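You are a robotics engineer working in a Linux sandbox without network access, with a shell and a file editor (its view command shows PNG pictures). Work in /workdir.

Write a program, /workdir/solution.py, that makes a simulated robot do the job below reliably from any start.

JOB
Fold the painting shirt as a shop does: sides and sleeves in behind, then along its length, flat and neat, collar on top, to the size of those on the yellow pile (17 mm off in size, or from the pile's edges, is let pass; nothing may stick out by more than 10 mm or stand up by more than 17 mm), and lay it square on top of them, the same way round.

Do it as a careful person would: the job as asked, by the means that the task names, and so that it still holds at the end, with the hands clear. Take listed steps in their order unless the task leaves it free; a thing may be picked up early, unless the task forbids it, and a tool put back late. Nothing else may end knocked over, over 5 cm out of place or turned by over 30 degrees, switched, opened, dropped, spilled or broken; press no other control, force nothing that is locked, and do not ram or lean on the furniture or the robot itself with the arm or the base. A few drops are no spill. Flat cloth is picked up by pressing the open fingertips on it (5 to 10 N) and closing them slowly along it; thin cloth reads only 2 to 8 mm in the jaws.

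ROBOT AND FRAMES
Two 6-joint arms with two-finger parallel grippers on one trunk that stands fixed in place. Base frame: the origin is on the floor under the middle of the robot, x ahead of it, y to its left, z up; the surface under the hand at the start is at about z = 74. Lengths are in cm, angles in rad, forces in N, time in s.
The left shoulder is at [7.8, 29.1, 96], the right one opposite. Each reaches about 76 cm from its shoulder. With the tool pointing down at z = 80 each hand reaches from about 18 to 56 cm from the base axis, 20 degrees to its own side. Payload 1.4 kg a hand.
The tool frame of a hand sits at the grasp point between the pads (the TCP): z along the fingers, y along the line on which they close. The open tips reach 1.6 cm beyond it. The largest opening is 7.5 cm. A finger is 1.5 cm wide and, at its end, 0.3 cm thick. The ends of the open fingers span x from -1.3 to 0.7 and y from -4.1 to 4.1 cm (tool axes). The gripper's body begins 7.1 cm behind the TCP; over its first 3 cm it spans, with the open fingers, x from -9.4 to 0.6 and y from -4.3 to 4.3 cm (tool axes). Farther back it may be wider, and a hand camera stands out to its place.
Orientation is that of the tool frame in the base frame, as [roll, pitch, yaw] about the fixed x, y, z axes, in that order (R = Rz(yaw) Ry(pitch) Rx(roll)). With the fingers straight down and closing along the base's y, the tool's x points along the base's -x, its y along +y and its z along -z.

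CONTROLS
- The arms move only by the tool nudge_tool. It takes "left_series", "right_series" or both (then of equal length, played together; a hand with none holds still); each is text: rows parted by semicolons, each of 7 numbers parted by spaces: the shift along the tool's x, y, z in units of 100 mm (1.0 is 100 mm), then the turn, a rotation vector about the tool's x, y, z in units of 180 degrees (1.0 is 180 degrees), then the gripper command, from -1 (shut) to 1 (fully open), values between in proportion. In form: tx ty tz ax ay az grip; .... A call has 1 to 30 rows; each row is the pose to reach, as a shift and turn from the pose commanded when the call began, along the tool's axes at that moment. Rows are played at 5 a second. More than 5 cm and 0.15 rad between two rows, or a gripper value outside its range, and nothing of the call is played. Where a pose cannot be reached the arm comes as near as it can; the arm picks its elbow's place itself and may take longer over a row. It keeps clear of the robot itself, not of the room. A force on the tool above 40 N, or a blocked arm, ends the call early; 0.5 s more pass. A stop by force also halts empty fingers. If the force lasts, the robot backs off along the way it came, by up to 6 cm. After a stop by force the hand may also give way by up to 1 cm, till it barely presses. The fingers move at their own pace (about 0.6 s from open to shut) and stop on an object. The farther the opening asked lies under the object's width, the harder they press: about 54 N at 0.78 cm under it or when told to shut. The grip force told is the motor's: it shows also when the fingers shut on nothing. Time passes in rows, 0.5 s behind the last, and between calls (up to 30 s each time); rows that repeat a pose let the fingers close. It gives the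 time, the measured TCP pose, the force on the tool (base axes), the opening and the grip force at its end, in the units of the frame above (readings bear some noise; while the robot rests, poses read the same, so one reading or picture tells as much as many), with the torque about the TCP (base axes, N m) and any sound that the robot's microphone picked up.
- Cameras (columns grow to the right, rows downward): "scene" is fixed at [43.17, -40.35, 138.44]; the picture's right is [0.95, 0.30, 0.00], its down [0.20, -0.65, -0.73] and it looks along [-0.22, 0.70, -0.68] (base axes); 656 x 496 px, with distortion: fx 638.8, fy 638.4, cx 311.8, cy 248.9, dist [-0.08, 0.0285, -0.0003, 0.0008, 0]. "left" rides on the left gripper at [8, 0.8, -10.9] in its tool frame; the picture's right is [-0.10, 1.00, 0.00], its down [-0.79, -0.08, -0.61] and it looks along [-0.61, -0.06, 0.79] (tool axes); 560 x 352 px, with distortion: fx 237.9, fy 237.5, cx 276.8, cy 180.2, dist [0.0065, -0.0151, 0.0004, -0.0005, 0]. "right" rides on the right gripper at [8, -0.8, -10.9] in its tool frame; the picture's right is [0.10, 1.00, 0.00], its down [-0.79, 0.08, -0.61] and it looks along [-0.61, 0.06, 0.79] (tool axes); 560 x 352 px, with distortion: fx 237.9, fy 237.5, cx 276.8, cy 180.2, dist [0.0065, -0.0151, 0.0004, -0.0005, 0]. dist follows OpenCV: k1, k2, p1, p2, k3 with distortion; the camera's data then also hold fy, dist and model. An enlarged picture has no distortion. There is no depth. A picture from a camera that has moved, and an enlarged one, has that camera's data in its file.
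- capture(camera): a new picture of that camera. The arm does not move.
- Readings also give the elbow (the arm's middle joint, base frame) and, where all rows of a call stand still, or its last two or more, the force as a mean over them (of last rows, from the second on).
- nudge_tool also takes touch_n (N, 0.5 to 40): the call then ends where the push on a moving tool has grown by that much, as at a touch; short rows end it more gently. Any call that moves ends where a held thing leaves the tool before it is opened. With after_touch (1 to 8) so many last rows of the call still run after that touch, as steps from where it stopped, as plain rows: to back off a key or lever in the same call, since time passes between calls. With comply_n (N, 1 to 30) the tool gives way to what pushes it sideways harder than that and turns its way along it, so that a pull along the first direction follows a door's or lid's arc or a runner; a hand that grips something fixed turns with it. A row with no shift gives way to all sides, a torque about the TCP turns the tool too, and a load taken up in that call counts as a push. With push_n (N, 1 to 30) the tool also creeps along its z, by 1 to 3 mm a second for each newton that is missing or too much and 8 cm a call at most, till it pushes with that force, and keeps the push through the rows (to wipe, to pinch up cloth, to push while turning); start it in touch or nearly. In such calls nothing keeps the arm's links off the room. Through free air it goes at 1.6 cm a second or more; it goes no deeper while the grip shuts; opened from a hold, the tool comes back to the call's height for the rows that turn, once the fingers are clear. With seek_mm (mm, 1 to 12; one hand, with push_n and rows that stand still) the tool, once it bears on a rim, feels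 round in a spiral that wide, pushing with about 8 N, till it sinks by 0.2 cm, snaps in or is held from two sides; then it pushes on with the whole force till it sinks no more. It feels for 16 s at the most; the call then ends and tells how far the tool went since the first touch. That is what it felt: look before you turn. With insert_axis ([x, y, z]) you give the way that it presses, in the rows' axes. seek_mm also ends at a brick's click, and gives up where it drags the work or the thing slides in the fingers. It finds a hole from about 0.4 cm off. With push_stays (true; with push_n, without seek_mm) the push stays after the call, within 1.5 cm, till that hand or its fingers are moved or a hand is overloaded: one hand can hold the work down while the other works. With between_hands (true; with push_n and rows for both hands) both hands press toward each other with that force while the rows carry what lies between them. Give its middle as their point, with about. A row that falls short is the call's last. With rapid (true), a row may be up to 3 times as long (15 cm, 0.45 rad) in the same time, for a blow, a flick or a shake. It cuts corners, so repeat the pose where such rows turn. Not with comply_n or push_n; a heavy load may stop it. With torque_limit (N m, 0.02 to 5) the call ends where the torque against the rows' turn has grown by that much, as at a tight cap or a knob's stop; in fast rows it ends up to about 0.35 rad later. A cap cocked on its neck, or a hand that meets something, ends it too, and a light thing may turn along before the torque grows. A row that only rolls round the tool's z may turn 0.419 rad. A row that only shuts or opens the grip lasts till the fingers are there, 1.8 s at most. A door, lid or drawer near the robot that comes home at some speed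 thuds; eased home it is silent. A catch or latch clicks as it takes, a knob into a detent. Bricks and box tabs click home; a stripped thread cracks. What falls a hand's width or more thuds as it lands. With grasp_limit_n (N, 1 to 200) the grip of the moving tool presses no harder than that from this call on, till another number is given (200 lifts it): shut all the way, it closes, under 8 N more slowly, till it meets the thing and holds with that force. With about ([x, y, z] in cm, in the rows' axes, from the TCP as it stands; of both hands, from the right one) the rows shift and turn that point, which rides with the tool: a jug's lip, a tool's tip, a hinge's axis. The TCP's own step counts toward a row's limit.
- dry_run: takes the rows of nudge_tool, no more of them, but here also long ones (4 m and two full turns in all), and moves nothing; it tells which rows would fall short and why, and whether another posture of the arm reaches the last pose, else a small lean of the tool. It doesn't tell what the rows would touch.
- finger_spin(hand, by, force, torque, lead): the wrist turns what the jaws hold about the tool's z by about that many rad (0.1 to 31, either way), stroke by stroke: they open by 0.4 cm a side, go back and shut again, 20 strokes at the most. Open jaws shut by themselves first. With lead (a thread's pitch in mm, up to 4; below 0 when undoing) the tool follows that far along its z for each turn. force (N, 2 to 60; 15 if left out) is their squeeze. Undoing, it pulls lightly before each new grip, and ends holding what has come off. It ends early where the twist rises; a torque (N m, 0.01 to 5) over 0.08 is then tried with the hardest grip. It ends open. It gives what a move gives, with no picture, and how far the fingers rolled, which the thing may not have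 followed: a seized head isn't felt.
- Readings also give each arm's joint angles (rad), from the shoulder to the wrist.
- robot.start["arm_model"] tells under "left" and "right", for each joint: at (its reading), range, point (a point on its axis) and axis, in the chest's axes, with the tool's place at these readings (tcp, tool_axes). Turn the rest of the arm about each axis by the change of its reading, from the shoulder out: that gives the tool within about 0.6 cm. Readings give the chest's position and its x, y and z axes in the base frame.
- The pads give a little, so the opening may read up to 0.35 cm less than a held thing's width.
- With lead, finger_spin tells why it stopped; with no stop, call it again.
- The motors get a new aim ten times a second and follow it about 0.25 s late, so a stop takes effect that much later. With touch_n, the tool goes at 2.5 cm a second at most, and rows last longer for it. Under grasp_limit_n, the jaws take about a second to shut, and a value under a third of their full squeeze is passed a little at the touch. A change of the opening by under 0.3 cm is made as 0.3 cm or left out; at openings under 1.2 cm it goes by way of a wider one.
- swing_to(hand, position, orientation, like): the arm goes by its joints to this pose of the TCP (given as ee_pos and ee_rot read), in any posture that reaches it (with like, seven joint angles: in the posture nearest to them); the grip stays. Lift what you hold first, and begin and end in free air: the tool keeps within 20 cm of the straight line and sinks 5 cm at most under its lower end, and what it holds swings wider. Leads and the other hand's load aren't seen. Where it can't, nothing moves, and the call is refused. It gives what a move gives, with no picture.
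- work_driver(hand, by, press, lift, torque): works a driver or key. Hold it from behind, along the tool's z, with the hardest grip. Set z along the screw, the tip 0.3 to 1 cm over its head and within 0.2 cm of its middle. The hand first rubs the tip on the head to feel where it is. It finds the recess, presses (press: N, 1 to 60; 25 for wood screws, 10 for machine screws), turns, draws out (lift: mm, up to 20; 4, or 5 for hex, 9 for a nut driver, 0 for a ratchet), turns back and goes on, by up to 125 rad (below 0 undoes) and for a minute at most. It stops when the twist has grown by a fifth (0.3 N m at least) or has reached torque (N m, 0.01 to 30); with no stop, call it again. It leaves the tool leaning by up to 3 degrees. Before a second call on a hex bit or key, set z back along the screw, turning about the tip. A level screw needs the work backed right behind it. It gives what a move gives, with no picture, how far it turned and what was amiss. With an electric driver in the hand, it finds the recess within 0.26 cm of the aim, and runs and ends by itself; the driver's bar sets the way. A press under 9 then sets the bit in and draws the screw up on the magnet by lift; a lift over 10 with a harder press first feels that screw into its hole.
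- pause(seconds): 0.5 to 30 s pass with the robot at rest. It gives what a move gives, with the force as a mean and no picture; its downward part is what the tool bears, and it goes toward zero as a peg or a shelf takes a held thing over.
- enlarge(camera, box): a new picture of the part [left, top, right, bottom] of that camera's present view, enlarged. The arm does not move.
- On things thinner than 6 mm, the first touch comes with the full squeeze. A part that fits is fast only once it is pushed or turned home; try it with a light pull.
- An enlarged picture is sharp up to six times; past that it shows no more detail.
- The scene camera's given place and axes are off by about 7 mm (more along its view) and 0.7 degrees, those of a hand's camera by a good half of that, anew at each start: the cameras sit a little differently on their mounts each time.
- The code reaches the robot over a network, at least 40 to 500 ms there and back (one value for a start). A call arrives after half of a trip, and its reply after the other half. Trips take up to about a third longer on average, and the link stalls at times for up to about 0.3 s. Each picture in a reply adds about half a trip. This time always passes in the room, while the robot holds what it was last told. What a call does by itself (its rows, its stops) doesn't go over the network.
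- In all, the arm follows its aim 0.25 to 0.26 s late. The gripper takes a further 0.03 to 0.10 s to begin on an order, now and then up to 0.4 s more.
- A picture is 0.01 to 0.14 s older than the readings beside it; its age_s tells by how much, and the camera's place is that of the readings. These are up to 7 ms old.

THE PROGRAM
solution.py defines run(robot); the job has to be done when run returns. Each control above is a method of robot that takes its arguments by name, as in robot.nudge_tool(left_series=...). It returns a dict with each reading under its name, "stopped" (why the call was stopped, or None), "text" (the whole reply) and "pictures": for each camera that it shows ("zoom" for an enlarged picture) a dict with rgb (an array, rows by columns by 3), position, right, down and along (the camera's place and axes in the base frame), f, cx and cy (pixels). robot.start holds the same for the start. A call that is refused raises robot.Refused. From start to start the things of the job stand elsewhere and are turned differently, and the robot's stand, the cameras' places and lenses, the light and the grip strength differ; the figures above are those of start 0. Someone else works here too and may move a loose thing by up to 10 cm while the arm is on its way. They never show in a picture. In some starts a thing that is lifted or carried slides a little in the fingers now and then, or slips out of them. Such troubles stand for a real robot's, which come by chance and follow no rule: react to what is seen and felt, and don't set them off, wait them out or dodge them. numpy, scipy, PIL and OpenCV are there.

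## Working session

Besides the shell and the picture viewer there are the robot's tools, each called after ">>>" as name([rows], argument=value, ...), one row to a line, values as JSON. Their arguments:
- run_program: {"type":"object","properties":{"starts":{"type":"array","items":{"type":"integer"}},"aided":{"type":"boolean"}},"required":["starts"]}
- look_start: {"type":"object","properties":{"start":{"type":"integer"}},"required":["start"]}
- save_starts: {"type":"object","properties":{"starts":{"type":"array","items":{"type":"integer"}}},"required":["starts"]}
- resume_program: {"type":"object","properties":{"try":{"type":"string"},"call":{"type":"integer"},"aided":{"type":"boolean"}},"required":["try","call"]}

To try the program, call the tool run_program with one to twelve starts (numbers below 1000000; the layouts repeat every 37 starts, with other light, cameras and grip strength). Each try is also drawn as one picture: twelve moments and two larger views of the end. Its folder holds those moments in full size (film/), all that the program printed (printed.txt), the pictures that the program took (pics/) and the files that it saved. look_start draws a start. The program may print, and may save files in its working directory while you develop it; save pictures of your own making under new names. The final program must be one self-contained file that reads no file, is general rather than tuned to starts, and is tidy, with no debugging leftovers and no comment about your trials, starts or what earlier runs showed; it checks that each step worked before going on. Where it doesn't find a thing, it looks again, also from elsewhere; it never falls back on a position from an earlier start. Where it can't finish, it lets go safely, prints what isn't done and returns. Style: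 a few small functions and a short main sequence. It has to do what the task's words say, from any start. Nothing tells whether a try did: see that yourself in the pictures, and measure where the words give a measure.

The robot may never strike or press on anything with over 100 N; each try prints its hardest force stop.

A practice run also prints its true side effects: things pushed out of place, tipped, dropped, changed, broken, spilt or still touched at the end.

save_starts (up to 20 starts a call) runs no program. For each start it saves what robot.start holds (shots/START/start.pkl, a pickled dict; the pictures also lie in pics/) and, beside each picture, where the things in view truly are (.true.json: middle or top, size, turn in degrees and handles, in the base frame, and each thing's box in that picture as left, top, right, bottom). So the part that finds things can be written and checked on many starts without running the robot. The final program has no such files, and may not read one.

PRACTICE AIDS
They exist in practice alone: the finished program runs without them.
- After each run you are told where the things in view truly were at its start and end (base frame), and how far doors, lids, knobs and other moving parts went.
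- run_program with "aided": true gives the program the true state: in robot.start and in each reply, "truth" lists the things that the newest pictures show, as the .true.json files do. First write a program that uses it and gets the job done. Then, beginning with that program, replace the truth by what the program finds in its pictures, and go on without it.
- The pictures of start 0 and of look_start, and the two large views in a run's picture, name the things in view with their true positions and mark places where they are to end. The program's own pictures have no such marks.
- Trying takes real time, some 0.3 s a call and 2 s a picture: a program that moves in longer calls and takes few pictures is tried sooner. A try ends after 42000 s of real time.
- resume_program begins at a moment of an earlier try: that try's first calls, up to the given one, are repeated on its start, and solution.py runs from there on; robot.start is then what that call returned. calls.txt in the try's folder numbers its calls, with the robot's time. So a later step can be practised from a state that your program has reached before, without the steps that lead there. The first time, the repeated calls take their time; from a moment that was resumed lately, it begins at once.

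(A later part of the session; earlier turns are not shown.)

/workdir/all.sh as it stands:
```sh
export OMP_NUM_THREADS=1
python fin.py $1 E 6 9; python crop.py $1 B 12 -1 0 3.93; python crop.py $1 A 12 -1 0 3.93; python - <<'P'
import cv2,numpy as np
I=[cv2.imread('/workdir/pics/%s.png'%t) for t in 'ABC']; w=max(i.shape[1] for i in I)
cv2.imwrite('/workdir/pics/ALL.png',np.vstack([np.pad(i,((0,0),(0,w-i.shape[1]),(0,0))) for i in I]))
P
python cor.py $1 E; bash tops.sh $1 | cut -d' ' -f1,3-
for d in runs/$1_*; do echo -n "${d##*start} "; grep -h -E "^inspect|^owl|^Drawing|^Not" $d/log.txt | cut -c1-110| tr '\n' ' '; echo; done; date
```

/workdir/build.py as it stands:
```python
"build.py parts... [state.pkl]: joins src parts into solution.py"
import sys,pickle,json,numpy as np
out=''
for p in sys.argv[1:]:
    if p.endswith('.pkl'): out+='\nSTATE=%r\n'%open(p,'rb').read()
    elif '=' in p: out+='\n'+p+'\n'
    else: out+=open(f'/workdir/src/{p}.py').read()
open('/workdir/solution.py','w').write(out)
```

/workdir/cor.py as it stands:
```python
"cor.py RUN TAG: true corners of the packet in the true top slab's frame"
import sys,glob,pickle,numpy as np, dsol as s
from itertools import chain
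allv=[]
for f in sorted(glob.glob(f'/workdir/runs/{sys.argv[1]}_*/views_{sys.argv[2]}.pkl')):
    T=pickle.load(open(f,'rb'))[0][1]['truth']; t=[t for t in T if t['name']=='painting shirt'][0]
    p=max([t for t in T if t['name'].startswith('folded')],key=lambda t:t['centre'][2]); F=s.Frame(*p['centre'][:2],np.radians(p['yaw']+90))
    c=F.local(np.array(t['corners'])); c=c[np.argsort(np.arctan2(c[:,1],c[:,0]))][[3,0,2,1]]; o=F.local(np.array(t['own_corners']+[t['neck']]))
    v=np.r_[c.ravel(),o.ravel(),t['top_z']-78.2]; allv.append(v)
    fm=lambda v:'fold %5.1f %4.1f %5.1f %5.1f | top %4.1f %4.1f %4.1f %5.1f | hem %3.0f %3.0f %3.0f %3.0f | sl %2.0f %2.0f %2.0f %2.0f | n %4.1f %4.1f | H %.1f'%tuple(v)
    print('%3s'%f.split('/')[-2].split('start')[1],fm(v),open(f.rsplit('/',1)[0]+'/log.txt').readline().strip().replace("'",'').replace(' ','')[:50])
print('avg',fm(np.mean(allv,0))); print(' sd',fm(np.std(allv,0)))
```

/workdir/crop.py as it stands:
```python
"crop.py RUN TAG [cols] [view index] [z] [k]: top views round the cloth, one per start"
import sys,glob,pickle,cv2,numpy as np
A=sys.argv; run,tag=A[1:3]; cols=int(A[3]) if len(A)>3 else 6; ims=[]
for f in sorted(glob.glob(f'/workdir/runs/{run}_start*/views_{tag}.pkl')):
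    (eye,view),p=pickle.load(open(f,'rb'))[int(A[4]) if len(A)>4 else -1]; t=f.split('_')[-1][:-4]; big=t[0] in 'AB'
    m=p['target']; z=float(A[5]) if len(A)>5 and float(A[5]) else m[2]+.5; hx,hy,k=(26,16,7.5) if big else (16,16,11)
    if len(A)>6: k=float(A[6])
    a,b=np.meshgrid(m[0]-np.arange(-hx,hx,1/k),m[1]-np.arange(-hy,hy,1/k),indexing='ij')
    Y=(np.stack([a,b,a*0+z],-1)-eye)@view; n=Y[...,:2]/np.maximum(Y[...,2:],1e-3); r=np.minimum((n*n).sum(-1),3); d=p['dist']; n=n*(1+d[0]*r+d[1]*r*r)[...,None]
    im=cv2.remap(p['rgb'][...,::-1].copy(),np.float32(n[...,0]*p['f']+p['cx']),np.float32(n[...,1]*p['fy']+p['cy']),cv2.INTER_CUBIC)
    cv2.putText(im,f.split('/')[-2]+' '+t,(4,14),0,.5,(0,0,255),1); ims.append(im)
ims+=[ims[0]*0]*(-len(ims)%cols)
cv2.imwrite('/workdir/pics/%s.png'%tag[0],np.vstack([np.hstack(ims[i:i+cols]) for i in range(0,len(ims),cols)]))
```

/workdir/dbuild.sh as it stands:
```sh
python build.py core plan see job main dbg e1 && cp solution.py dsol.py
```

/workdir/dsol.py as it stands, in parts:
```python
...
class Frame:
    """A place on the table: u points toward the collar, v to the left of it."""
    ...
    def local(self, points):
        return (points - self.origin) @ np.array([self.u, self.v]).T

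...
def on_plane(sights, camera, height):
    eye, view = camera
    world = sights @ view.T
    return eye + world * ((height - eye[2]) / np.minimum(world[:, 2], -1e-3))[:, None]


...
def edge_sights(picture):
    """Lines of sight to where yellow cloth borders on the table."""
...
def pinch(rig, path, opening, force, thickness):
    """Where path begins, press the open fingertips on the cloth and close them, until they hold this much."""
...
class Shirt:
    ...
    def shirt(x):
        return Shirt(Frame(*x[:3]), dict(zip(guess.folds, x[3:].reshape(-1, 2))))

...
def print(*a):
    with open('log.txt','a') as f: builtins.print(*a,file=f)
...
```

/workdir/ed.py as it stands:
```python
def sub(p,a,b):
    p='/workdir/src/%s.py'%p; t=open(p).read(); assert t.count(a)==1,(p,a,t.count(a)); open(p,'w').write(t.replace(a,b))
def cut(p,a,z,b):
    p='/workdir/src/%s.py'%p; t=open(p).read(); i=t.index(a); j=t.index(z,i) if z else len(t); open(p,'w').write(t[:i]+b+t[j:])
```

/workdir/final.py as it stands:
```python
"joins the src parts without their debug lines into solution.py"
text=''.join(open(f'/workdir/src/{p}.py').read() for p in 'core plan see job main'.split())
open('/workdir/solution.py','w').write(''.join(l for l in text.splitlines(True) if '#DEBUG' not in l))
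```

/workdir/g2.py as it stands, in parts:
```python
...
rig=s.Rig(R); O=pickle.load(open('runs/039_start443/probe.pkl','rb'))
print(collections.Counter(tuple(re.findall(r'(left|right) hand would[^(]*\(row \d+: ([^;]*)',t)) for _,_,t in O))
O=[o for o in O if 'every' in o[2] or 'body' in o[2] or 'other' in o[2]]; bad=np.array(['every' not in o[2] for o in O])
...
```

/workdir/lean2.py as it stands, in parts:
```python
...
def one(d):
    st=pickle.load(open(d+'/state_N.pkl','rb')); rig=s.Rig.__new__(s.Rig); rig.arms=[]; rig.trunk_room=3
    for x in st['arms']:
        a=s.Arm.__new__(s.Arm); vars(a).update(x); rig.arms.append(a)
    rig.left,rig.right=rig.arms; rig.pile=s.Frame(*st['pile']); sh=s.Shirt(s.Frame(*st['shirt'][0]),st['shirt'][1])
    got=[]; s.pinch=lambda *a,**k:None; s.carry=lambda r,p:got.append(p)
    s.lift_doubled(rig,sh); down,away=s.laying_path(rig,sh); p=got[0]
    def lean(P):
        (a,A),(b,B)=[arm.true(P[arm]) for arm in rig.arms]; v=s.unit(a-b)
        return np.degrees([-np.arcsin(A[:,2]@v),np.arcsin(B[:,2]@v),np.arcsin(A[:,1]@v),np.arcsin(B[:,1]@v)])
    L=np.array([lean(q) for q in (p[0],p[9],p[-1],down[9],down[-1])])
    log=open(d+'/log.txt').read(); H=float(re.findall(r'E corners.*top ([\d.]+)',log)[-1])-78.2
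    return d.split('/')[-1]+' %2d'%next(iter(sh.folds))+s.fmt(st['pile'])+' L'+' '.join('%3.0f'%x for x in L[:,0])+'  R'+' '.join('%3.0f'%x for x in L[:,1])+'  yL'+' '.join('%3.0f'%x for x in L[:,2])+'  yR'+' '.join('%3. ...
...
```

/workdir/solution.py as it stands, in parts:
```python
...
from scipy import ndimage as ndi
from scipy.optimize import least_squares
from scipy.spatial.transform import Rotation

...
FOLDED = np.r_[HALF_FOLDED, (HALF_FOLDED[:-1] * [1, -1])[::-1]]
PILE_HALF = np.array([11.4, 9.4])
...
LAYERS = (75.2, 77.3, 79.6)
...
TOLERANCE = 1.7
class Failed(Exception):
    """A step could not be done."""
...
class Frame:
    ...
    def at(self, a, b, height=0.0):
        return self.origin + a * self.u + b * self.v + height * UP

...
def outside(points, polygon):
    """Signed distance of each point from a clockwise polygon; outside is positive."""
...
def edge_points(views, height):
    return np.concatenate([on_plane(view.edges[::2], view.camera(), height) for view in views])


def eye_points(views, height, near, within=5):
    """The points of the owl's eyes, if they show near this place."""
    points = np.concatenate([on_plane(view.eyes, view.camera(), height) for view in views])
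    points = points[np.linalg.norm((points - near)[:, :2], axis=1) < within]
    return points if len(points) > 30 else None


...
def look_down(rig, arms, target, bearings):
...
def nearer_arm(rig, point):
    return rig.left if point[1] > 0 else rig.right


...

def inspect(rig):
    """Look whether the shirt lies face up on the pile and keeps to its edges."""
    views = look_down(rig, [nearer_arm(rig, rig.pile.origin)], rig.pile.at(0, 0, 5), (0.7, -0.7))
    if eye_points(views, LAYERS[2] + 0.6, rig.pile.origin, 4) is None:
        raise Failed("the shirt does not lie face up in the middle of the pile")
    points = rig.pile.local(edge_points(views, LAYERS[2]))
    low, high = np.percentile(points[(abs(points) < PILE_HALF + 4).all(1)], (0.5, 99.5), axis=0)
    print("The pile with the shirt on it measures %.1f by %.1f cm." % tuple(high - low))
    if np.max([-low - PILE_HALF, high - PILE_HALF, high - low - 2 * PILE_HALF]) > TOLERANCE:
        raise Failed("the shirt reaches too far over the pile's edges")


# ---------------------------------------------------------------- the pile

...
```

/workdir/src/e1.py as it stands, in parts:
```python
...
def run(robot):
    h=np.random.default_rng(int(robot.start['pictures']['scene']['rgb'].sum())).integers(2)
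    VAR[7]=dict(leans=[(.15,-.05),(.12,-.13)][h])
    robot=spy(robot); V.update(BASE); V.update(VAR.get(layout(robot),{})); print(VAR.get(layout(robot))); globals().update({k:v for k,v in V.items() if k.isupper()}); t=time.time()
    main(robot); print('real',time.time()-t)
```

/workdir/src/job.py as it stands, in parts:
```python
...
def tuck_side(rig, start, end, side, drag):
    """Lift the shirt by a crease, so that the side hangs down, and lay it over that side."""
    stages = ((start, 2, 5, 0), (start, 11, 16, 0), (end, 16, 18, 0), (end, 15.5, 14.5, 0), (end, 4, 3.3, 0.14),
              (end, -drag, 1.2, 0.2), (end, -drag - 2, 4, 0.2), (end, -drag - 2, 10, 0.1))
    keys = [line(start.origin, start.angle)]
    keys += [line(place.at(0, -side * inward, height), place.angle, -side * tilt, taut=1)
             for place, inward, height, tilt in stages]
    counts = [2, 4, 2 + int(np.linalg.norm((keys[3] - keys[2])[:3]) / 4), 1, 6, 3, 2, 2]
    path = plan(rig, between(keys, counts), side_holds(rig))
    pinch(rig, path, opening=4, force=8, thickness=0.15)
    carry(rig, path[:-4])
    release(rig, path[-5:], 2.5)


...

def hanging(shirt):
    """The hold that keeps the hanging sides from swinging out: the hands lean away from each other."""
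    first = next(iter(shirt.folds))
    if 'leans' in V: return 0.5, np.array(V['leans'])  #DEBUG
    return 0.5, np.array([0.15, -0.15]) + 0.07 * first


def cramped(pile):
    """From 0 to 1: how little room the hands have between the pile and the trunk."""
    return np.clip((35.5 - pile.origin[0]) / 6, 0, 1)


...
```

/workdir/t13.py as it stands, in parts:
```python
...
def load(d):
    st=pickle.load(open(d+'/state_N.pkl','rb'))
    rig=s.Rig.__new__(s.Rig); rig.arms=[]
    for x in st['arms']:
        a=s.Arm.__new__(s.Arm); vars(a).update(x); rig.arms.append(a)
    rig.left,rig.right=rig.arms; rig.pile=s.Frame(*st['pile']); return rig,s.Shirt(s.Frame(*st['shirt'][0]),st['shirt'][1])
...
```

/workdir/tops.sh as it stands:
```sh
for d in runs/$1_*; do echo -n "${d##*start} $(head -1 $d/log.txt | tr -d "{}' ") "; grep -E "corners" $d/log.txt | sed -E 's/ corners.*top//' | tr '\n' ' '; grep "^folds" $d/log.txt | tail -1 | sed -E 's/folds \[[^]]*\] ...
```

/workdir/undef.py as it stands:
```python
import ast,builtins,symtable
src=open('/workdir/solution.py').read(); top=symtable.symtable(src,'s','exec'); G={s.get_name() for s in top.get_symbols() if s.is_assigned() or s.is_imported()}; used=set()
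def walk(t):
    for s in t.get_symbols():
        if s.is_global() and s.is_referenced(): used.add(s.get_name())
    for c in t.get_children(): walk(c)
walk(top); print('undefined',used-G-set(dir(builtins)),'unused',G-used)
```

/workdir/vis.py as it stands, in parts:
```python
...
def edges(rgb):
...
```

```bash
cd /workdir && python - <<'E'
from ed import *
cut('job','def hanging(shirt):','def cramped','''def hanging(shirt):
    """The hold that keeps the hanging sides from swinging out: the hands lean away from each other."""
    first = next(iter(shirt.folds))
    return 0.5, (0.19 + 0.03 * first, -0.07)


''')
sub('job',"""    pinch(rig, path, opening=4, force=8, thickness=0.15)
""","""    pinch(rig, path, opening=4, force=8, thickness=0.295)
""")
cut('e1',"    h=np.random","    robot=spy","")
E
bash dbuild.sh; OMP_NUM_THREADS=1 python mock.py 7; python -c "print([37*k+l for k,l in ((112,7),(113,7),(114,7),(115,7),(112,4),(113,4),(112,20),(113,20),(112,26),(112,36),(112,9),(112,35))])"
```

```text
 7 travel via left [-0.52 -0.32  2.11  1.25  0.83  1.4 ] [-0.46  0.3   2.43  0.37  0.61  1.7 ] | 1.4/1.7@6 g2 | 0.9/1.4@9 g5 | 0.0/0.6@12 g7 | 0.7/0.7@0 g4 | 0.0/0.0@11 | [4151, 4188, 4225, 4262, 4148, 4185, 4164, 4201, 4170, 4180, 4153, 4179]
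```

>>> run_program(starts=[4151,4188,4225,4262,4148,4185,4164,4201,4170,4180,4153,4179], aided=true)

```text
start 4151: the program ran to its end; ended at 231 s after 140 calls; force stops 0; side effects: none; picture: runs/047_start4151/film.png
truly, at the start (base frame, cm): painting shirt middle [44.4, 13.0, 74.2], its own corners (two of the hem, then the upper outer ends) [[22.4, 31.1, 74.2], [20.2, -2.1, 74.2], [54.2, -13.0, 74.3], [57.5, 37.4, 74.3]], the middle of its top edge [64.7, 11.6, 74.2], 100% lying open; folded painting shirt middle [32.8, -21.8, 77.1], turned -91.0 degrees; folded painting shirt middle [33.8, -21.7, 75.0], turned -94.0 degrees
truly, at the end (base frame, cm): painting shirt middle [32.9, -21.6, 79.3], its own corners (two of the hem, then the upper outer ends) [[42.8, -18.3, 78.6], [42.5, -24.9, 78.6], [37.2, -16.6, 79.1], [36.2, -28.1, 79.6]], the middle of its top edge [44.3, -22.3, 78.0], 26% lying open; folded painting shirt middle [32.8, -21.8, 77.1], turned -91.0 degrees; folded painting shirt middle [33.8, -21.7, 75.0], turned -94.0 degrees

start 4188: the program ran to its end; ended at 222 s after 141 calls; force stops 0; side effects: none; picture: runs/047_start4188/film.png
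truly, at the start (base frame, cm): painting shirt middle [44.4, 13.0, 74.2], its own corners (two of the hem, then the upper outer ends) [[22.4, 31.1, 74.2], [20.2, -2.1, 74.2], [54.2, -13.0, 74.3], [57.5, 37.4, 74.3]], the middle of its top edge [64.6, 11.6, 74.2], 100% lying open; folded painting shirt middle [32.8, -21.8, 77.1], turned -91.0 degrees; folded painting shirt middle [33.8, -21.6, 75.0], turned -94.0 degrees
truly, at the end (base frame, cm): painting shirt middle [31.5, -22.1, 79.4], its own corners (two of the hem, then the upper outer ends) [[40.6, -20.7, 78.6], [41.5, -23.5, 78.6], [35.7, -19.6, 79.0], [34.3, -26.8, 79.5]], the middle of its top edge [42.6, -22.8, 78.3], 25% lying open; folded painting shirt middle [32.8, -21.8, 77.1], turned -91.0 degrees; folded painting shirt middle [33.8, -21.6, 75.0], turned -94.0 degrees

start 4225: the program ran to its end; ended at 210 s after 141 calls; force stops 0; side effects: none; picture: runs/047_start4225/film.png
truly, at the start (base frame, cm): painting shirt middle [44.4, 13.0, 74.2], its own corners (two of the hem, then the upper outer ends) [[22.4, 31.1, 74.2], [20.2, -2.1, 74.2], [54.2, -13.0, 74.3], [57.5, 37.4, 74.3]], the middle of its top edge [64.7, 11.6, 74.2], 100% lying open; folded painting shirt middle [32.8, -21.8, 77.1], turned -91.0 degrees; folded painting shirt middle [33.8, -21.7, 75.0], turned -94.0 degrees
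truly, at the end (base frame, cm): painting shirt middle [32.1, -21.5, 79.3], its own corners (two of the hem, then the upper outer ends) [[40.3, -19.8, 78.6], [40.6, -22.8, 78.7], [36.6, -19.8, 79.1], [36.0, -27.5, 79.4]], the middle of its top edge [44.0, -22.0, 78.3], 26% lying open; folded painting shirt middle [32.8, -21.8, 77.1], turned -91.0 degrees; folded painting shirt middle [33.8, -21.7, 75.0], turned -94.0 degrees

start 4262: the program ran to its end; ended at 248 s after 142 calls; force stops 0; side effects: none; picture: runs/047_start4262/film.png
truly, at the start (base frame, cm): painting shirt middle [44.4, 13.0, 74.2], its own corners (two of the hem, then the upper outer ends) [[22.4, 31.1, 74.2], [20.2, -2.1, 74.2], [54.2, -13.0, 74.3], [57.5, 37.4, 74.3]], the middle of its top edge [64.6, 11.6, 74.2], 100% lying open; folded painting shirt middle [32.8, -21.8, 77.1], turned -91.0 degrees; folded painting shirt middle [33.8, -21.6, 75.0], turned -94.0 degrees
truly, at the end (base frame, cm): painting shirt middle [31.8, -21.6, 79.4], its own corners (two of the hem, then the upper outer ends) [[40.8, -20.8, 78.9], [41.3, -25.2, 78.6], [35.4, -18.1, 79.0], [35.2, -27.3, 79.5]], the middle of its top edge [43.6, -22.2, 78.3], 26% lying open; folded painting shirt middle [32.8, -21.8, 77.1], turned -91.0 degrees; folded painting shirt middle [33.8, -21.6, 75.0], turned -94.0 degrees

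start 4148: the program ran to its end; ended at 273 s after 171 calls; force stops 0; side effects: none; picture: runs/047_start4148/film.png
truly, at the start (base frame, cm): painting shirt middle [51.6, 15.1, 74.2], its own corners (two of the hem, then the upper outer ends) [[28.1, 31.3, 74.2], [28.8, -2.0, 74.2], [63.6, -9.9, 74.3], [62.6, 40.6, 74.3]], the middle of its top edge [71.9, 15.5, 74.2], 100% lying open; folded painting shirt middle [38.6, -28.6, 77.1], turned -60.0 degrees; folded painting shirt middle [39.1, -28.1, 75.0], turned -62.0 degrees
truly, at the end (base frame, cm): painting shirt middle [38.6, -29.3, 79.4], its own corners (two of the hem, then the upper outer ends) [[45.5, -22.7, 78.8], [49.6, -28.5, 78.3], [38.8, -24.6, 79.1], [42.9, -30.7, 79.5]], the middle of its top edge [48.5, -25.3, 78.7], 26% lying open; folded painting shirt middle [38.2, -28.8, 77.1], turned -64.0 degrees; folded painting shirt middle [38.9, -28.5, 75.0], turned -64.0 degrees

start 4185: the program ran to its end; ended at 288 s after 167 calls; force stops 0; side effects: none; picture: runs/047_start4185/film.png
truly, at the start (base frame, cm): painting shirt middle [51.6, 15.1, 74.2], its own corners (two of the hem, then the upper outer ends) [[28.1, 31.3, 74.2], [28.8, -2.0, 74.2], [63.6, -9.9, 74.3], [62.6, 40.6, 74.3]], the middle of its top edge [71.9, 15.5, 74.2], 100% lying open; folded painting shirt middle [38.6, -28.6, 77.1], turned -60.0 degrees; folded painting shirt middle [39.1, -28.1, 75.0], turned -62.0 degrees
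truly, at the end (base frame, cm): painting shirt middle [37.9, -29.7, 79.3], its own corners (two of the hem, then the upper outer ends) [[46.1, -23.2, 78.6], [50.6, -29.6, 78.7], [37.6, -25.0, 79.1], [42.2, -31.3, 79.4]], the middle of its top edge [47.6, -25.7, 78.6], 26% lying open; folded painting shirt middle [38.3, -28.9, 77.1], turned -64.0 degrees; folded painting shirt middle [39.1, -28.6, 75.0], turned -64.0 degrees

start 4164: the program ran to its end; ended at 285 s after 166 calls; force stops 0; side effects: none; picture: runs/047_start4164/film.png
truly, at the start (base frame, cm): painting shirt middle [42.2, 13.9, 74.2], its own corners (two of the hem, then the upper outer ends) [[20.3, 32.2, 74.2], [17.9, -1.0, 74.2], [51.8, -12.1, 74.3], [55.5, 38.2, 74.3]], the middle of its top edge [62.4, 12.4, 74.2], 100% lying open; folded painting shirt middle [36.1, -37.0, 77.1], turned -87.0 degrees; folded painting shirt middle [37.2, -36.4, 75.0], turned -90.0 degrees
truly, at the end (base frame, cm): painting shirt middle [36.1, -36.2, 79.3], its own corners (two of the hem, then the upper outer ends) [[44.3, -32.9, 78.5], [45.7, -39.2, 78.7], [39.7, -32.3, 79.0], [42.2, -42.6, 80.0]], the middle of its top edge [47.9, -36.7, 77.8], 28% lying open; folded painting shirt middle [36.1, -36.5, 77.1], turned -90.0 degrees; folded painting shirt middle [37.2, -36.3, 75.0], turned -91.0 degrees

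start 4201: the program ran to its end; ended at 337 s after 166 calls; force stops 0; side effects: none; picture: runs/047_start4201/film.png
truly, at the start (base frame, cm): painting shirt middle [42.2, 13.9, 74.2], its own corners (two of the hem, then the upper outer ends) [[20.3, 32.2, 74.2], [17.9, -1.0, 74.2], [51.8, -12.1, 74.3], [55.5, 38.2, 74.3]], the middle of its top edge [62.4, 12.4, 74.2], 100% lying open; folded painting shirt middle [36.1, -37.0, 77.1], turned -87.0 degrees; folded painting shirt middle [37.2, -36.4, 75.0], turned -90.0 degrees
truly, at the end (base frame, cm): painting shirt middle [35.5, -36.2, 79.4], its own corners (two of the hem, then the upper outer ends) [[44.4, -34.3, 78.7], [44.9, -36.6, 79.0], [39.6, -37.2, 78.8], [40.0, -41.4, 79.6]], the middle of its top edge [46.9, -35.9, 78.3], 26% lying open; folded painting shirt middle [36.2, -36.6, 77.1], turned -90.0 degrees; folded painting shirt middle [37.2, -36.4, 75.0], turned -90.0 degrees

start 4170: the program ran to its end; ended at 281 s after 177 calls; force stops 0; side effects: none; picture: runs/047_start4170/film.png
truly, at the start (base frame, cm): painting shirt middle [43.3, 2.0, 74.2], its own corners (two of the hem, then the upper outer ends) [[21.4, 20.2, 74.2], [19.1, -13.0, 74.2], [53.0, -24.0, 74.3], [56.5, 26.3, 74.3]], the middle of its top edge [63.5, 0.6, 74.2], 100% lying open; folded painting shirt middle [31.2, -41.9, 77.1], turned -75.0 degrees; folded painting shirt middle [32.2, -40.6, 75.0], turned -78.0 degrees
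truly, at the end (base frame, cm): painting shirt middle [29.5, -41.3, 79.4], its own corners (two of the hem, then the upper outer ends) [[37.2, -39.4, 78.4], [38.8, -42.1, 78.6], [31.4, -34.7, 79.7], [34.1, -42.3, 79.4]], the middle of its top edge [40.4, -39.9, 78.4], 26% lying open; folded painting shirt middle [30.9, -41.6, 77.1], turned -78.0 degrees; folded painting shirt middle [32.0, -40.6, 75.0], turned -78.0 degrees

start 4180: the program ran to its end; ended at 320 s after 174 calls; force stops 0; side effects: none; picture: runs/047_start4180/film.png
truly, at the start (base frame, cm): painting shirt middle [50.1, 7.1, 74.2], its own corners (two of the hem, then the upper outer ends) [[28.7, 26.0, 74.2], [25.4, -7.2, 74.2], [59.0, -19.1, 74.3], [63.9, 31.1, 74.3]], the middle of its top edge [70.3, 5.2, 74.2], 100% lying open; folded painting shirt middle [44.0, -39.5, 77.1], turned -64.0 degrees; folded painting shirt middle [44.7, -39.0, 75.0], turned -67.0 degrees
truly, at the end (base frame, cm): painting shirt middle [42.2, -40.3, 79.4], its own corners (two of the hem, then the upper outer ends) [[50.4, -35.0, 78.8], [50.1, -36.6, 79.3], [44.5, -34.1, 79.9], [49.7, -40.8, 79.7]], the middle of its top edge [52.1, -36.6, 78.3], 26% lying open; folded painting shirt middle [42.9, -40.1, 77.1], turned -67.0 degrees; folded painting shirt middle [43.8, -39.7, 75.0], turned -68.0 degrees

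start 4153: the program ran to its end; ended at 309 s after 182 calls; force stops 0; side effects: none; picture: runs/047_start4153/film.png
truly, at the start (base frame, cm): painting shirt middle [44.8, 6.5, 74.2], its own corners (two of the hem, then the upper outer ends) [[23.1, 25.0, 74.2], [20.4, -8.2, 74.2], [54.2, -19.5, 74.3], [58.3, 30.8, 74.3]], the middle of its top edge [65.0, 4.9, 74.2], 100% lying open; folded painting shirt middle [33.3, -33.7, 77.1], turned -81.0 degrees; folded painting shirt middle [34.4, -32.6, 75.0], turned -84.0 degrees
truly, at the end (base frame, cm): painting shirt middle [32.5, -33.6, 79.4], its own corners (two of the hem, then the upper outer ends) [[41.1, -32.6, 78.9], [41.0, -33.0, 79.0], [36.0, -28.8, 79.8], [36.1, -39.1, 79.1]], the middle of its top edge [44.1, -32.2, 78.3], 26% lying open; folded painting shirt middle [33.5, -33.3, 77.1], turned -85.0 degrees; folded painting shirt middle [34.7, -32.5, 75.0], turned -85.0 degrees

start 4179: the program ran to its end; ended at 258 s after 174 calls; force stops 0; side effects: none; picture: runs/047_start4179/film.png
truly, at the start (base frame, cm): painting shirt middle [52.8, 6.2, 74.2], its own corners (two of the hem, then the upper outer ends) [[26.0, 15.8, 74.2], [35.1, -16.2, 74.2], [70.7, -15.0, 74.3], [56.9, 33.6, 74.3]], the middle of its top edge [72.3, 11.7, 74.2], 100% lying open; folded painting shirt middle [39.8, -34.8, 77.1], turned -102.0 degrees; folded painting shirt middle [40.8, -35.0, 75.0], turned -105.0 degrees
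truly, at the end (base frame, cm): painting shirt middle [40.2, -33.6, 79.5], its own corners (two of the hem, then the upper outer ends) [[49.5, -29.6, 78.6], [50.1, -36.8, 78.6], [45.9, -28.1, 80.5], [43.5, -35.0, 80.2]], the middle of its top edge [50.5, -37.7, 79.4], 26% lying open; folded painting shirt middle [40.5, -34.6, 77.1], turned -103.0 degrees; folded painting shirt middle [41.4, -35.1, 75.0], turned -105.0 degrees
```

```bash
cd /workdir && bash all.sh 047 | grep -v owl; grep -h "The pile with" runs/047_*/log.txt | cut -c39- | tr '\n' ' '; echo; for d in runs/047_*; do echo -n "${d##*start} "; grep -E "^shut|corners" $d/log.txt | sed -E 's/ corners.*/ ||/; s/\[[^]]*\]//g; s/shut [0-9.]+//; s/left|right//g' | tr '\n' ','| tr -s ' '; echo; done; grep -h ^pz runs/047_*/log.txt | sort -k3 -n | tail -4
```

```text
4148 fold -10.4  6.4  -9.0  -8.8 | top 10.8  7.6  9.9  -9.2 | hem   9   2  10  -5 | sl  2  4  3 -4 | n 10.8 -1.3 | H 3.0 None
4151 fold  -9.4  8.9 -10.3  -7.2 | top 11.4  7.8  9.9  -9.1 | hem  10   4  10  -3 | sl  4  5  4 -6 | n 11.5 -0.3 | H 3.0 None
4153 fold -10.9  7.5 -10.3  -8.3 | top  9.9  8.1 11.0  -8.0 | hem   8   0   7  -0 | sl  3  4  2 -6 | n 10.8  0.1 | H 3.2 None
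4164 fold -10.1  8.2  -9.6  -8.5 | top 11.4  9.0 10.4  -9.1 | hem   8   4  10  -3 | sl  4  4  6 -6 | n 11.8 -0.1 | H 2.9 None
4170 fold -10.8  8.8 -10.9  -7.6 | top  9.4  8.3  9.9  -8.0 | hem   7   1   8  -2 | sl  2  7  3 -1 | n  9.7 -0.2 | H 3.1 None
4179 fold -10.7  7.7  -9.5  -8.4 | top  7.4 11.0 10.2  -8.2 | hem   8   7  10   0 | sl  4  8  3  0 | n 10.4 -0.7 | H 3.8 None
4180 fold -10.5  7.7 -10.0  -7.9 | top  7.8 10.2  9.8  -8.4 | hem   9   2   8   0 | sl  4  5  6 -3 | n  9.8 -0.5 | H 3.2 None
4185 fold  -9.9  8.1  -9.8  -8.2 | top  9.0  8.6  9.0  -8.9 | hem  10   2  11  -6 | sl  1  4  2 -4 | n  9.8 -1.2 | H 2.9 None
4188 fold -11.0  7.6 -11.1  -7.6 | top 10.5  6.2 10.9  -6.3 | hem   8   1   9  -2 | sl  3  2  2 -5 | n  9.8 -0.8 | H 3.1 None
4201 fold -10.2  8.5 -10.6  -7.6 | top 10.4  9.7  9.0  -8.3 | hem   8   2   9  -0 | sl  3 -1  4 -5 | n 10.7  0.7 | H 2.9 None
4225 fold -10.5  7.7 -10.1  -7.1 | top 11.1  8.2  9.7  -8.8 | hem   7   2   8  -1 | sl  4  2  3 -6 | n 11.2 -0.0 | H 4.0 None
4262 fold -10.8  7.8 -11.0  -7.2 | top 10.9  7.9  8.9  -9.0 | hem   8   1   9  -3 | sl  3  4  2 -5 | n 10.8 -0.2 | H 3.5 None
avg fold -10.4  7.9 -10.2  -7.9 | top 10.0  8.6  9.9  -8.5 | hem   8   2   9  -2 | sl  3  4  3 -4 | n 10.6 -0.4 | H 3.2
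 sd fold   0.5  0.6   0.6   0.5 | top  1.3  1.2  0.7   0.8 | hem   1   2   1   2 | sl  1  2  1  2 | n  0.7  0.5 | H 0.3
4148 A 76.1 B 77.0 C 82.0 E 81.2 [-1, 1] [5.9 8.3 9.6 7.2]  left 0.90  right 0.67  
4151 A 76.2 B 76.5 C 82.2 E 81.2 [-1, 1] [8.9 7.6 7.5 7.6]  left 0.61  right 0.86  
4153 A 75.9 B 76.6 C 82.1 E 81.4 [1, -1] [9.5 6.8 6.4 8.1]  left 0.68  right 0.68  
4164 A 76.3 B 76.4 C 81.8 E 81.1 [-1, 1] [10.1  8.6  7.   8. ]  left 0.88  right 0.85  
4170 A 76.2 B 76.7 C 82.3 E 81.3 [1, -1] [9.8 8.4 7.4 7.1]  left 0.68  right 0.84  
4179 A 76.1 B 76.6 C 83.2 E 82.0 [1, -1] [9.  8.7 7.2 7.1]  left 0.60  right 0.72  
4180 A 76.7 B 76.6 C 82.2 E 81.4 [1, -1] [8.7 7.6 8.  7.8]  left 0.66  right 0.66  
4185 A 75.9 B 77.1 C 81.9 E 81.1 [-1, 1] [11.6  6.9  6.3  7.6]  left 0.75  right 0.69  Not done: folding the shirt onto the pile; the shirt reaches too far over the pile's edges. 
4188 A 76.1 B 76.8 C 82.3 E 81.3 [-1, 1] [7.4 8.5 8.  6.6]  left 0.76  right 0.72  
4201 A 76.1 B 76.6 C 82.1 E 81.1 [-1, 1] [8.9 8.6 7.1 7.1]  left 0.66  right 0.70  
4225 A 76.0 B 76.6 C 82.7 E 82.2 [-1, 1] [9.1 7.8 7.  7.5]  left 0.68  right 0.68  
4262 A 76.1 B 76.6 C 82.1 E 81.7 [-1, 1] [7.7 8.1 8.7 7.1]  left 0.65  right 0.68  
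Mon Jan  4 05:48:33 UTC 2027
 22.9 by 19.3 cm.  22.9 by 18.4 cm.  23.1 by 17.4 cm.  22.6 by 19.1 cm.  22.8 by 18.4 cm.  22.6 by 19.6 cm.  22.3 by 19.5 cm.  25.7 by 18.8 cm.  22.7 by 17.7 cm.  22.3 by 18.4 cm.  23.4 by 18.0 cm.  23.2 by 18.0 cm. 
4148  0.28 0.28 , 0.28 0.28 , 0.39 0.39 ,A ||, 0.31 0.31 ,B ||, 0.90 0.67 ,C ||,E ||,
4151  0.31 0.34 ,A ||, 0.31 0.31 ,B ||, 0.61 0.86 ,C ||,E ||,
4153  0.32 0.32 ,A ||, 0.48 0.40 ,B ||, 0.68 0.68 ,C ||,E ||,
4164  0.41 0.41 ,A ||, 0.32 0.22 , 0.32 0.29 , 0.32 0.29 ,B ||, 0.88 0.85 ,C ||,E ||,
4170  0.28 0.28 , 0.30 0.28 , 0.30 0.36 ,A ||, 0.32 0.28 , 0.32 0.36 ,B ||, 0.68 0.84 ,C ||,E ||,
4179  0.32 0.40 ,A ||, 0.28 0.28 , 0.28 0.28 , 0.36 0.36 ,B ||, 0.60 0.72 ,C ||,E ||,
4180  0.27 0.27 , 0.43 0.43 ,A ||, 0.27 0.31 , 0.43 0.31 ,B ||, 0.66 0.66 ,C ||,E ||,
4185  0.27 0.27 , 0.48 0.39 ,A ||, 0.51 0.24 , 0.51 0.54 ,B ||, 0.75 0.69 ,C ||,E ||,
4188  0.29 0.50 , 0.54 0.50 ,A ||, 0.50 0.50 ,B ||, 0.76 0.72 ,C ||,E ||,
4201  0.35 0.47 ,A ||, 0.43 0.27 , 0.43 0.35 ,B ||, 0.66 0.70 ,C ||,E ||,
4225  0.32 0.32 ,A ||, 0.44 0.44 ,B ||, 0.68 0.68 ,C ||,E ||,
4262  0.29 0.32 , 0.32 0.32 ,A ||, 0.47 0.47 ,B ||, 0.65 0.68 ,C ||,E ||,
pz 1.2 2
pz 1.2 2
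pz 1.2 3
pz 1.2 3
```

View /workdir/pics/ALL.png

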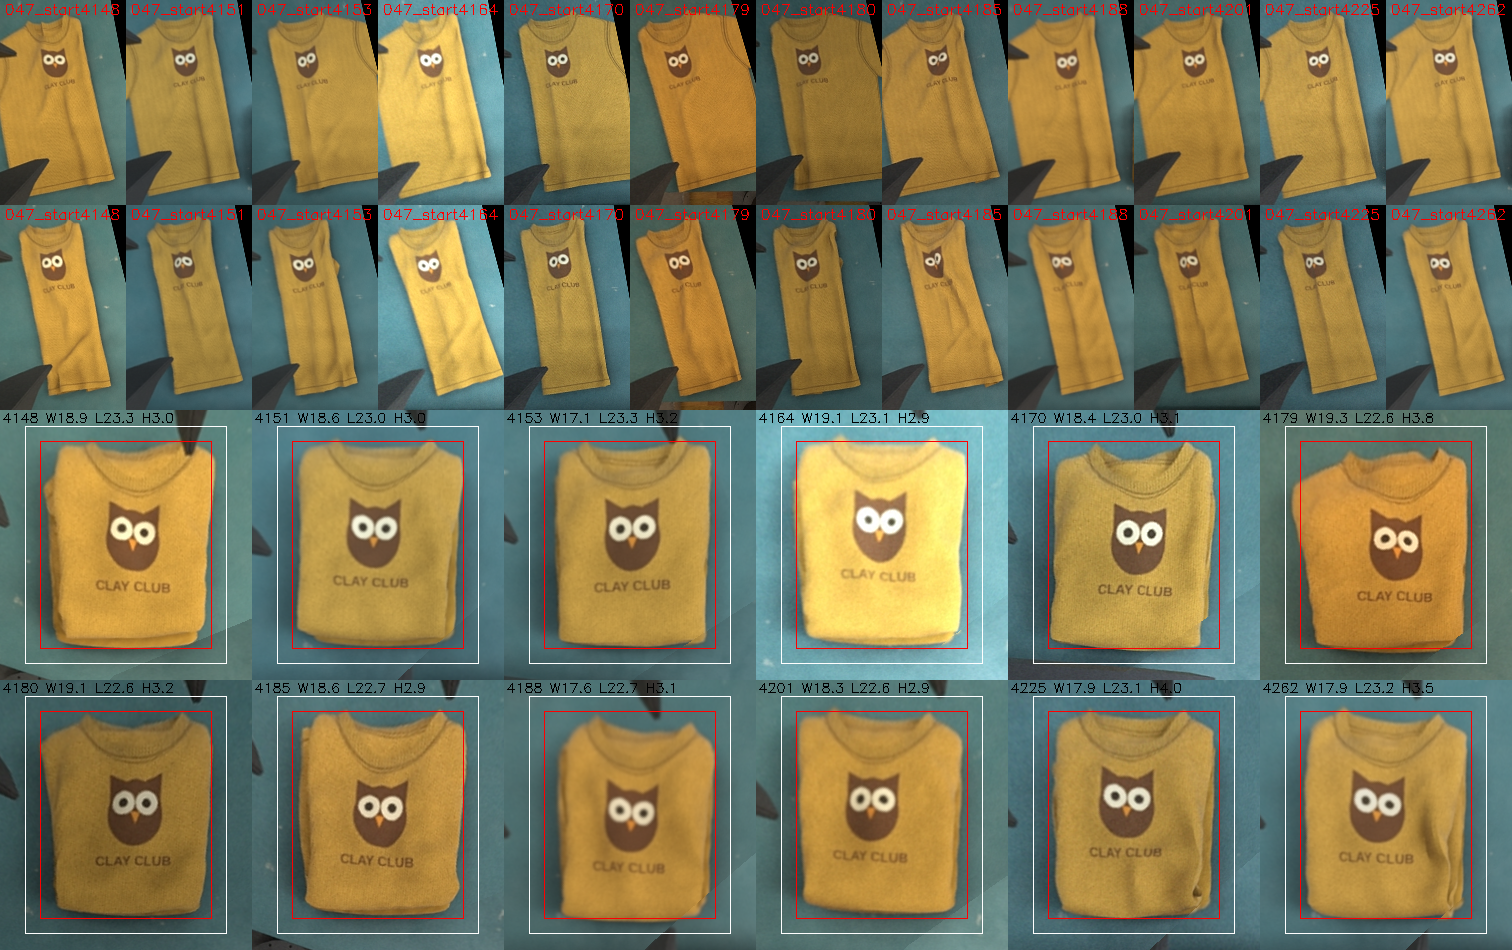

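```bash
cd /workdir && cat > t17.py <<'E'
import pickle,cv2,numpy as np,dsol as s
d='runs/047_start4185'
V=pickle.load(open(d+'/views_E.pkl','rb')); P=s.Frame(*pickle.load(open(d+'/state_N.pkl','rb'))['pile']); o=[]
for cam,p in V:
    e=s.edge_sights(p); q=P.local(s.on_plane(e,cam,79.6)); im=p['rgb'][...,::-1].copy()
    bad=(abs(q)<s.PILE_HALF+4).all(1)&(abs(q)>s.PILE_HALF+1.2).any(1); print(len(e),bad.sum(),q[bad].round(1)[:5])
    im=cv2.resize(im,None,fx=1.4,fy=1.4)
    for (x,y,_),b in zip(e,bad): cv2.circle(im,(int((x*p['f']+p['cx'])*1.4),int((y*p['f']+p['cy'])*1.4)),9 if b else 0,(0,0,255))
    o.append(im)
cv2.imwrite('pics/T.png',np.hstack(o))
E
OMP_NUM_THREADS=1 python t17.py
```

```text
515 0 []
684 5 [[-15.3   7. ]
 [-15.3   6.9]
 [-15.3   6.8]
 [-15.3   6.7]
 [-15.4   6.5]]
```

View /workdir/pics/T.png

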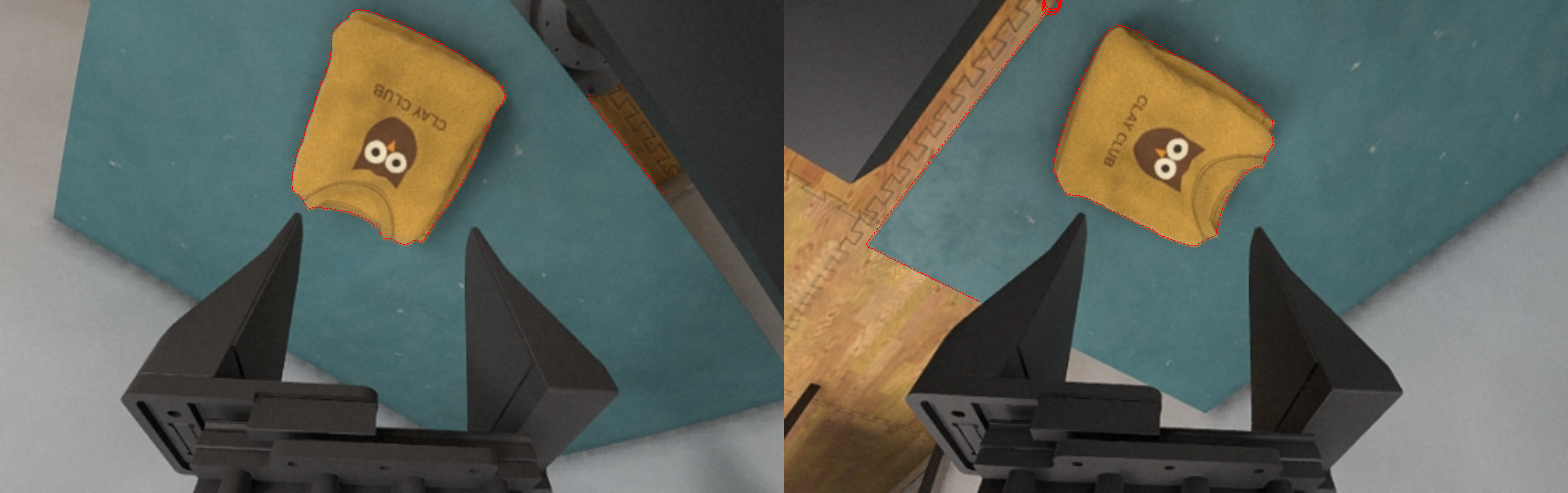

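```bash
cd /workdir && OMP_NUM_THREADS=1 python lean2.py 046 047 | cut -c1-200
```

```text
046_start3707 -1(32.2 -22.0 -1) L 46  56  56  56  51  R 24  34  34  34  33  yL  1   0   0   0  -0  yR -1  -0  -0   0   4 H3.8 half 3.8
046_start3744 -1(32.2 -22.0 -1) L 46  56  56  56  49  R 21  34  34  34  33  yL  2   0   0  -0  -0  yR -2  -0  -0   0   4 H3.1 half 3.9
046_start3781 -1(32.3 -21.9 -1) L 46  56  56  56  50  R 22  34  34  34  33  yL  1   0   0  -0  -0  yR -1  -0  -0   0   4 H3.0 half 3.9
046_start3818 -1(32.3 -21.8 -1) L 46  57  57  57  51  R 29  35  35  35  34  yL -0   0  -0   0   0  yR  0  -0  -0   0   5 H3.0 half 3.5
046_start3855 -1(32.2 -22.2 -0) L 46  56  56  56  49  R 22  34  34  34  33  yL  1   0   0  -0  -0  yR -1  -0  -0   0   3 H3.5 half 3.9
046_start3892 -1(32.4 -21.9 -1) L 46  56  56  56  50  R 22  34  34  34  32  yL  1   0   0  -0  -0  yR -0  -0  -0   0   4 H3.1 half 4.0
046_start3929 -1(32.3 -21.9 -0) L 46  56  56  56  49  R 28  34  34  34  33  yL  1   0   0  -0  -0  yR -0  -0  -0   0   3 H3.2 half 4.0
046_start3966 -1(32.3 -22.1 -0) L 45  56  57  57  52  R 22  34  34  35  33  yL  5   0   0   0  -0  yR -5  -0  -0  -0   4 H3.4 half 3.6
046_start4003 -1(32.4 -22.1 -0) L 46  56  56  57  51  R 26  34  34  34  33  yL  1   0   0   0  -0  yR -1  -0  -0   0   3 H3.1 half 3.7
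046_start4040 -1(32.3 -21.9 -1) L 46  56  56  56  49  R 23  34  34  34  32  yL  1   0   0  -0  -0  yR -0  -0  -0   0   4 H3.4 half 4.0
046_start4077 -1(32.5 -21.9 -1) L 46  56  56  56  50  R 22  34  34  34  33  yL  1   0   0  -0  -1  yR  0  -0  -0   0   4 H4.5 half 3.8
046_start4114 -1(32.4 -22.0 -1) L 46  56  56  56  51  R 27  34  34  34  31  yL  1   0   0  -0  -0  yR -1  -0  -0   0   4 H3.0 half 4.0
047_start4148 -1(35.2 -23.1 19) L 46  56  56  56  37  R 29  34  34  34  44  yL  0   0   0  -0  -3  yR -0  -0  -0   0   0 H3.0 half 3.9
047_start4151 -1(32.4 -21.9 -1) L 46  56  56  56  51  R 25  34  34  34  33  yL  1   0   0   0  -0  yR -1  -0  -0   0   4 H3.0 half 3.8
047_start4153  1(31.5 -27.3 8) L 46  60  60  60  50  R 29  34  34  34  35  yL  1   0   0  -0  -1  yR  0  -0  -0   0   0 H3.2 half 3.9
047_start4164 -1(35.4 -30.6 3) L 46  56  57  57  50  R 29  34  34  35  35  yL -1   0   0  -0  -1  yR -0  -0  -0   0   0 H2.9 half 3.6
047_start4170  1(30.2 -35.8 5) L 46  60  60  59  51  R 29  34  33  34  32  yL  1   0   0  -0  -2  yR  0  -0  -0   0   0 H3.1 half 3.6
047_start4179  1(41.2 -28.5 6) L 46  60  60  59  48  R 29  34  34  34  33  yL  1   0   0  -0   0  yR -0  -0  -0   0  -0 H3.8 half 3.8
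047_start4180  1(39.5 -31.3 14) L 46  60  61  60  50  R 29  34  34  34  36  yL -1   0   0  -0  -1  yR  3  -0  -0   0   0 H3.2 half 3.9
047_start4185 -1(35.0 -23.5 19) L 46  56  56  56  44  R 29  34  34  34  37  yL  0   0   0  -0  -4  yR  0  -0  -0   0  -0 H2.9 half 4.1
047_start4188 -1(32.2 -22.0 -0) L 45  56  56  56  49  R 21  34  34  34  34  yL  3   0   0  -0  -0  yR -3  -0  -0   0   3 H3.1 half 3.9
047_start4201 -1(35.0 -33.9 5) L 46  56  59  57  53  R 29  34  34  35  33  yL -1   0   0  -0  -3  yR -0  -0  -0   0   0 H2.9 half 3.8
047_start4225 -1(32.4 -22.0 -1) L 46  56  56  56  50  R 26  34  34  34  32  yL  1   0   0  -0  -0  yR -1  -0  -0   0   4 H4.0 half 3.8
047_start4262 -1(32.4 -21.9 -1) L 46  56  56  56  50  R 23  34  34  34  32  yL  1   0   0  -0  -0  yR -0  -0  -0   0   4 H3.5 half 3.8
```

```bash
cd /workdir && python - <<'E'
from ed import *
sub('job',"(0.19 + 0.03 * first, -0.07)","(0.19 + 0.03 * first, -0.06 - 0.02 * first)")
sub('job',"thickness=0.295","thickness=0.24")
sub('core',"from scipy.optimize import least_squares\n","from scipy.cluster.hierarchy import fclusterdata\nfrom scipy.optimize import least_squares\n")
cut('job','def inspect(rig):','# ---------------------------------------------------------------- the pile','''def pile_outline(rig, views):
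    """The edge points that hang together with the pile; the floor beyond the table looks yellow too."""
    points = rig.pile.local(edge_points(views, LAYERS[2]))
    points = points[(abs(points) < PILE_HALF + 4).all(1)]
    on_pile = outside(points, FOLDED) < 1
    if on_pile.sum() < 50:
        raise Failed("the pile's edges do not show")
    groups = fclusterdata(points, 1, "distance")
    return points[np.isin(groups, groups[on_pile])]


def inspect(rig):
    """Look whether the shirt lies face up on the pile and keeps to its edges."""
    views = look_down(rig, [nearer_arm(rig, rig.pile.origin)], rig.pile.at(0, 0, 5), (0.7, -0.7))
    if eye_points(views, LAYERS[2] + 0.6, rig.pile.origin, 4) is None:
        raise Failed("the shirt does not lie face up in the middle of the pile")
    low, high = np.percentile(pile_outline(rig, views), (0.5, 99.5), axis=0)
    print("The pile with the shirt on it measures %.1f by %.1f cm." % tuple(high - low))
    if np.max([-low - PILE_HALF, high - PILE_HALF, high - low - 2 * PILE_HALF]) > TOLERANCE:
        raise Failed("the shirt reaches too far over the pile's edges")


''')
E
bash dbuild.sh; cat > t18.py <<'E'
import pickle,glob,numpy as np,dsol as s,types
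for d in sorted(glob.glob('runs/04[4-7]_*')):
    V=pickle.load(open(d+'/views_E.pkl','rb')); rig=types.SimpleNamespace(pile=s.Frame(*pickle.load(open(d+'/state_N.pkl','rb'))['pile']))
    views=[types.SimpleNamespace(edges=s.edge_sights(p),camera=lambda c=c:c) for c,p in V]
    lo,hi=np.percentile(s.pile_outline(rig,views),(.5,99.5),axis=0); print(d.split('start')[1],(hi-lo).round(1),end=' ')
print(s.outside(np.zeros((0,2)),s.FOLDED))
E
OMP_NUM_THREADS=1 python t18.py; python final.py; python undef.py; grep -n -E "V\[|M\[|TAG|DEBUG|V\.get| in V" solution.py; wc solution.py; awk 'length>120' solution.py; mkdir -p old/v12; cp src/*.py old/v12/; cp solution.py old/final_048.py
```

```text
1109 [23.1 19.3] 1112 [22.3 18.5] 1113 [22.4 19.5] 1114 [21.7 18.7] 1115 [22.  18.8] 1117 [22.6 19. ] 1118 [22.4 18.5] 1119 [22.6 17.5] 1120 [22.  17.6] 1121 [22.6 19.8] 468 [23.3 18.2] 470 [22.6 18.7] 488 [23.3 18.4] 525 [23.  19.5] 562 [23.4 18.1] 599 [22.8 19.2] 636 [22.4 19.5] 673 [23.1 19. ] 710 [23.3 19. ] 747 [22.8 18.9] 784 [23.  18.5] 821 [22.6 18.7] 858 [23.4 19.1] 895 [22.  20.8] 3707 [23.9 18. ] 3744 [23.1 18.1] 3781 [23.  19.9] 3818 [24.1 19. ] 3855 [22.6 17.4] 3892 [22.6 18.4] 3929 [22.6 18.7] 3966 [22.9 18.3] 4003 [23.2 18.5] 4040 [22.6 19.5] 4077 [22.4 18.4] 4114 [22.9 18.5] 4148 [22.9 19.3] 4151 [22.9 18.4] 4153 [23.1 17.4] 4164 [22.6 19.1] 4170 [22.8 18.4] 4179 [22.6 19.6] 4180 [22.3 19.5] 4185 [22.3 18.8] 4188 [22.7 17.7] 4201 [22.3 18.4] 4225 [23.4 18. ] 4262 [23.2 18. ] []
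undefined set() unused {'run'}
 1176  6757 52999 solution.py
```

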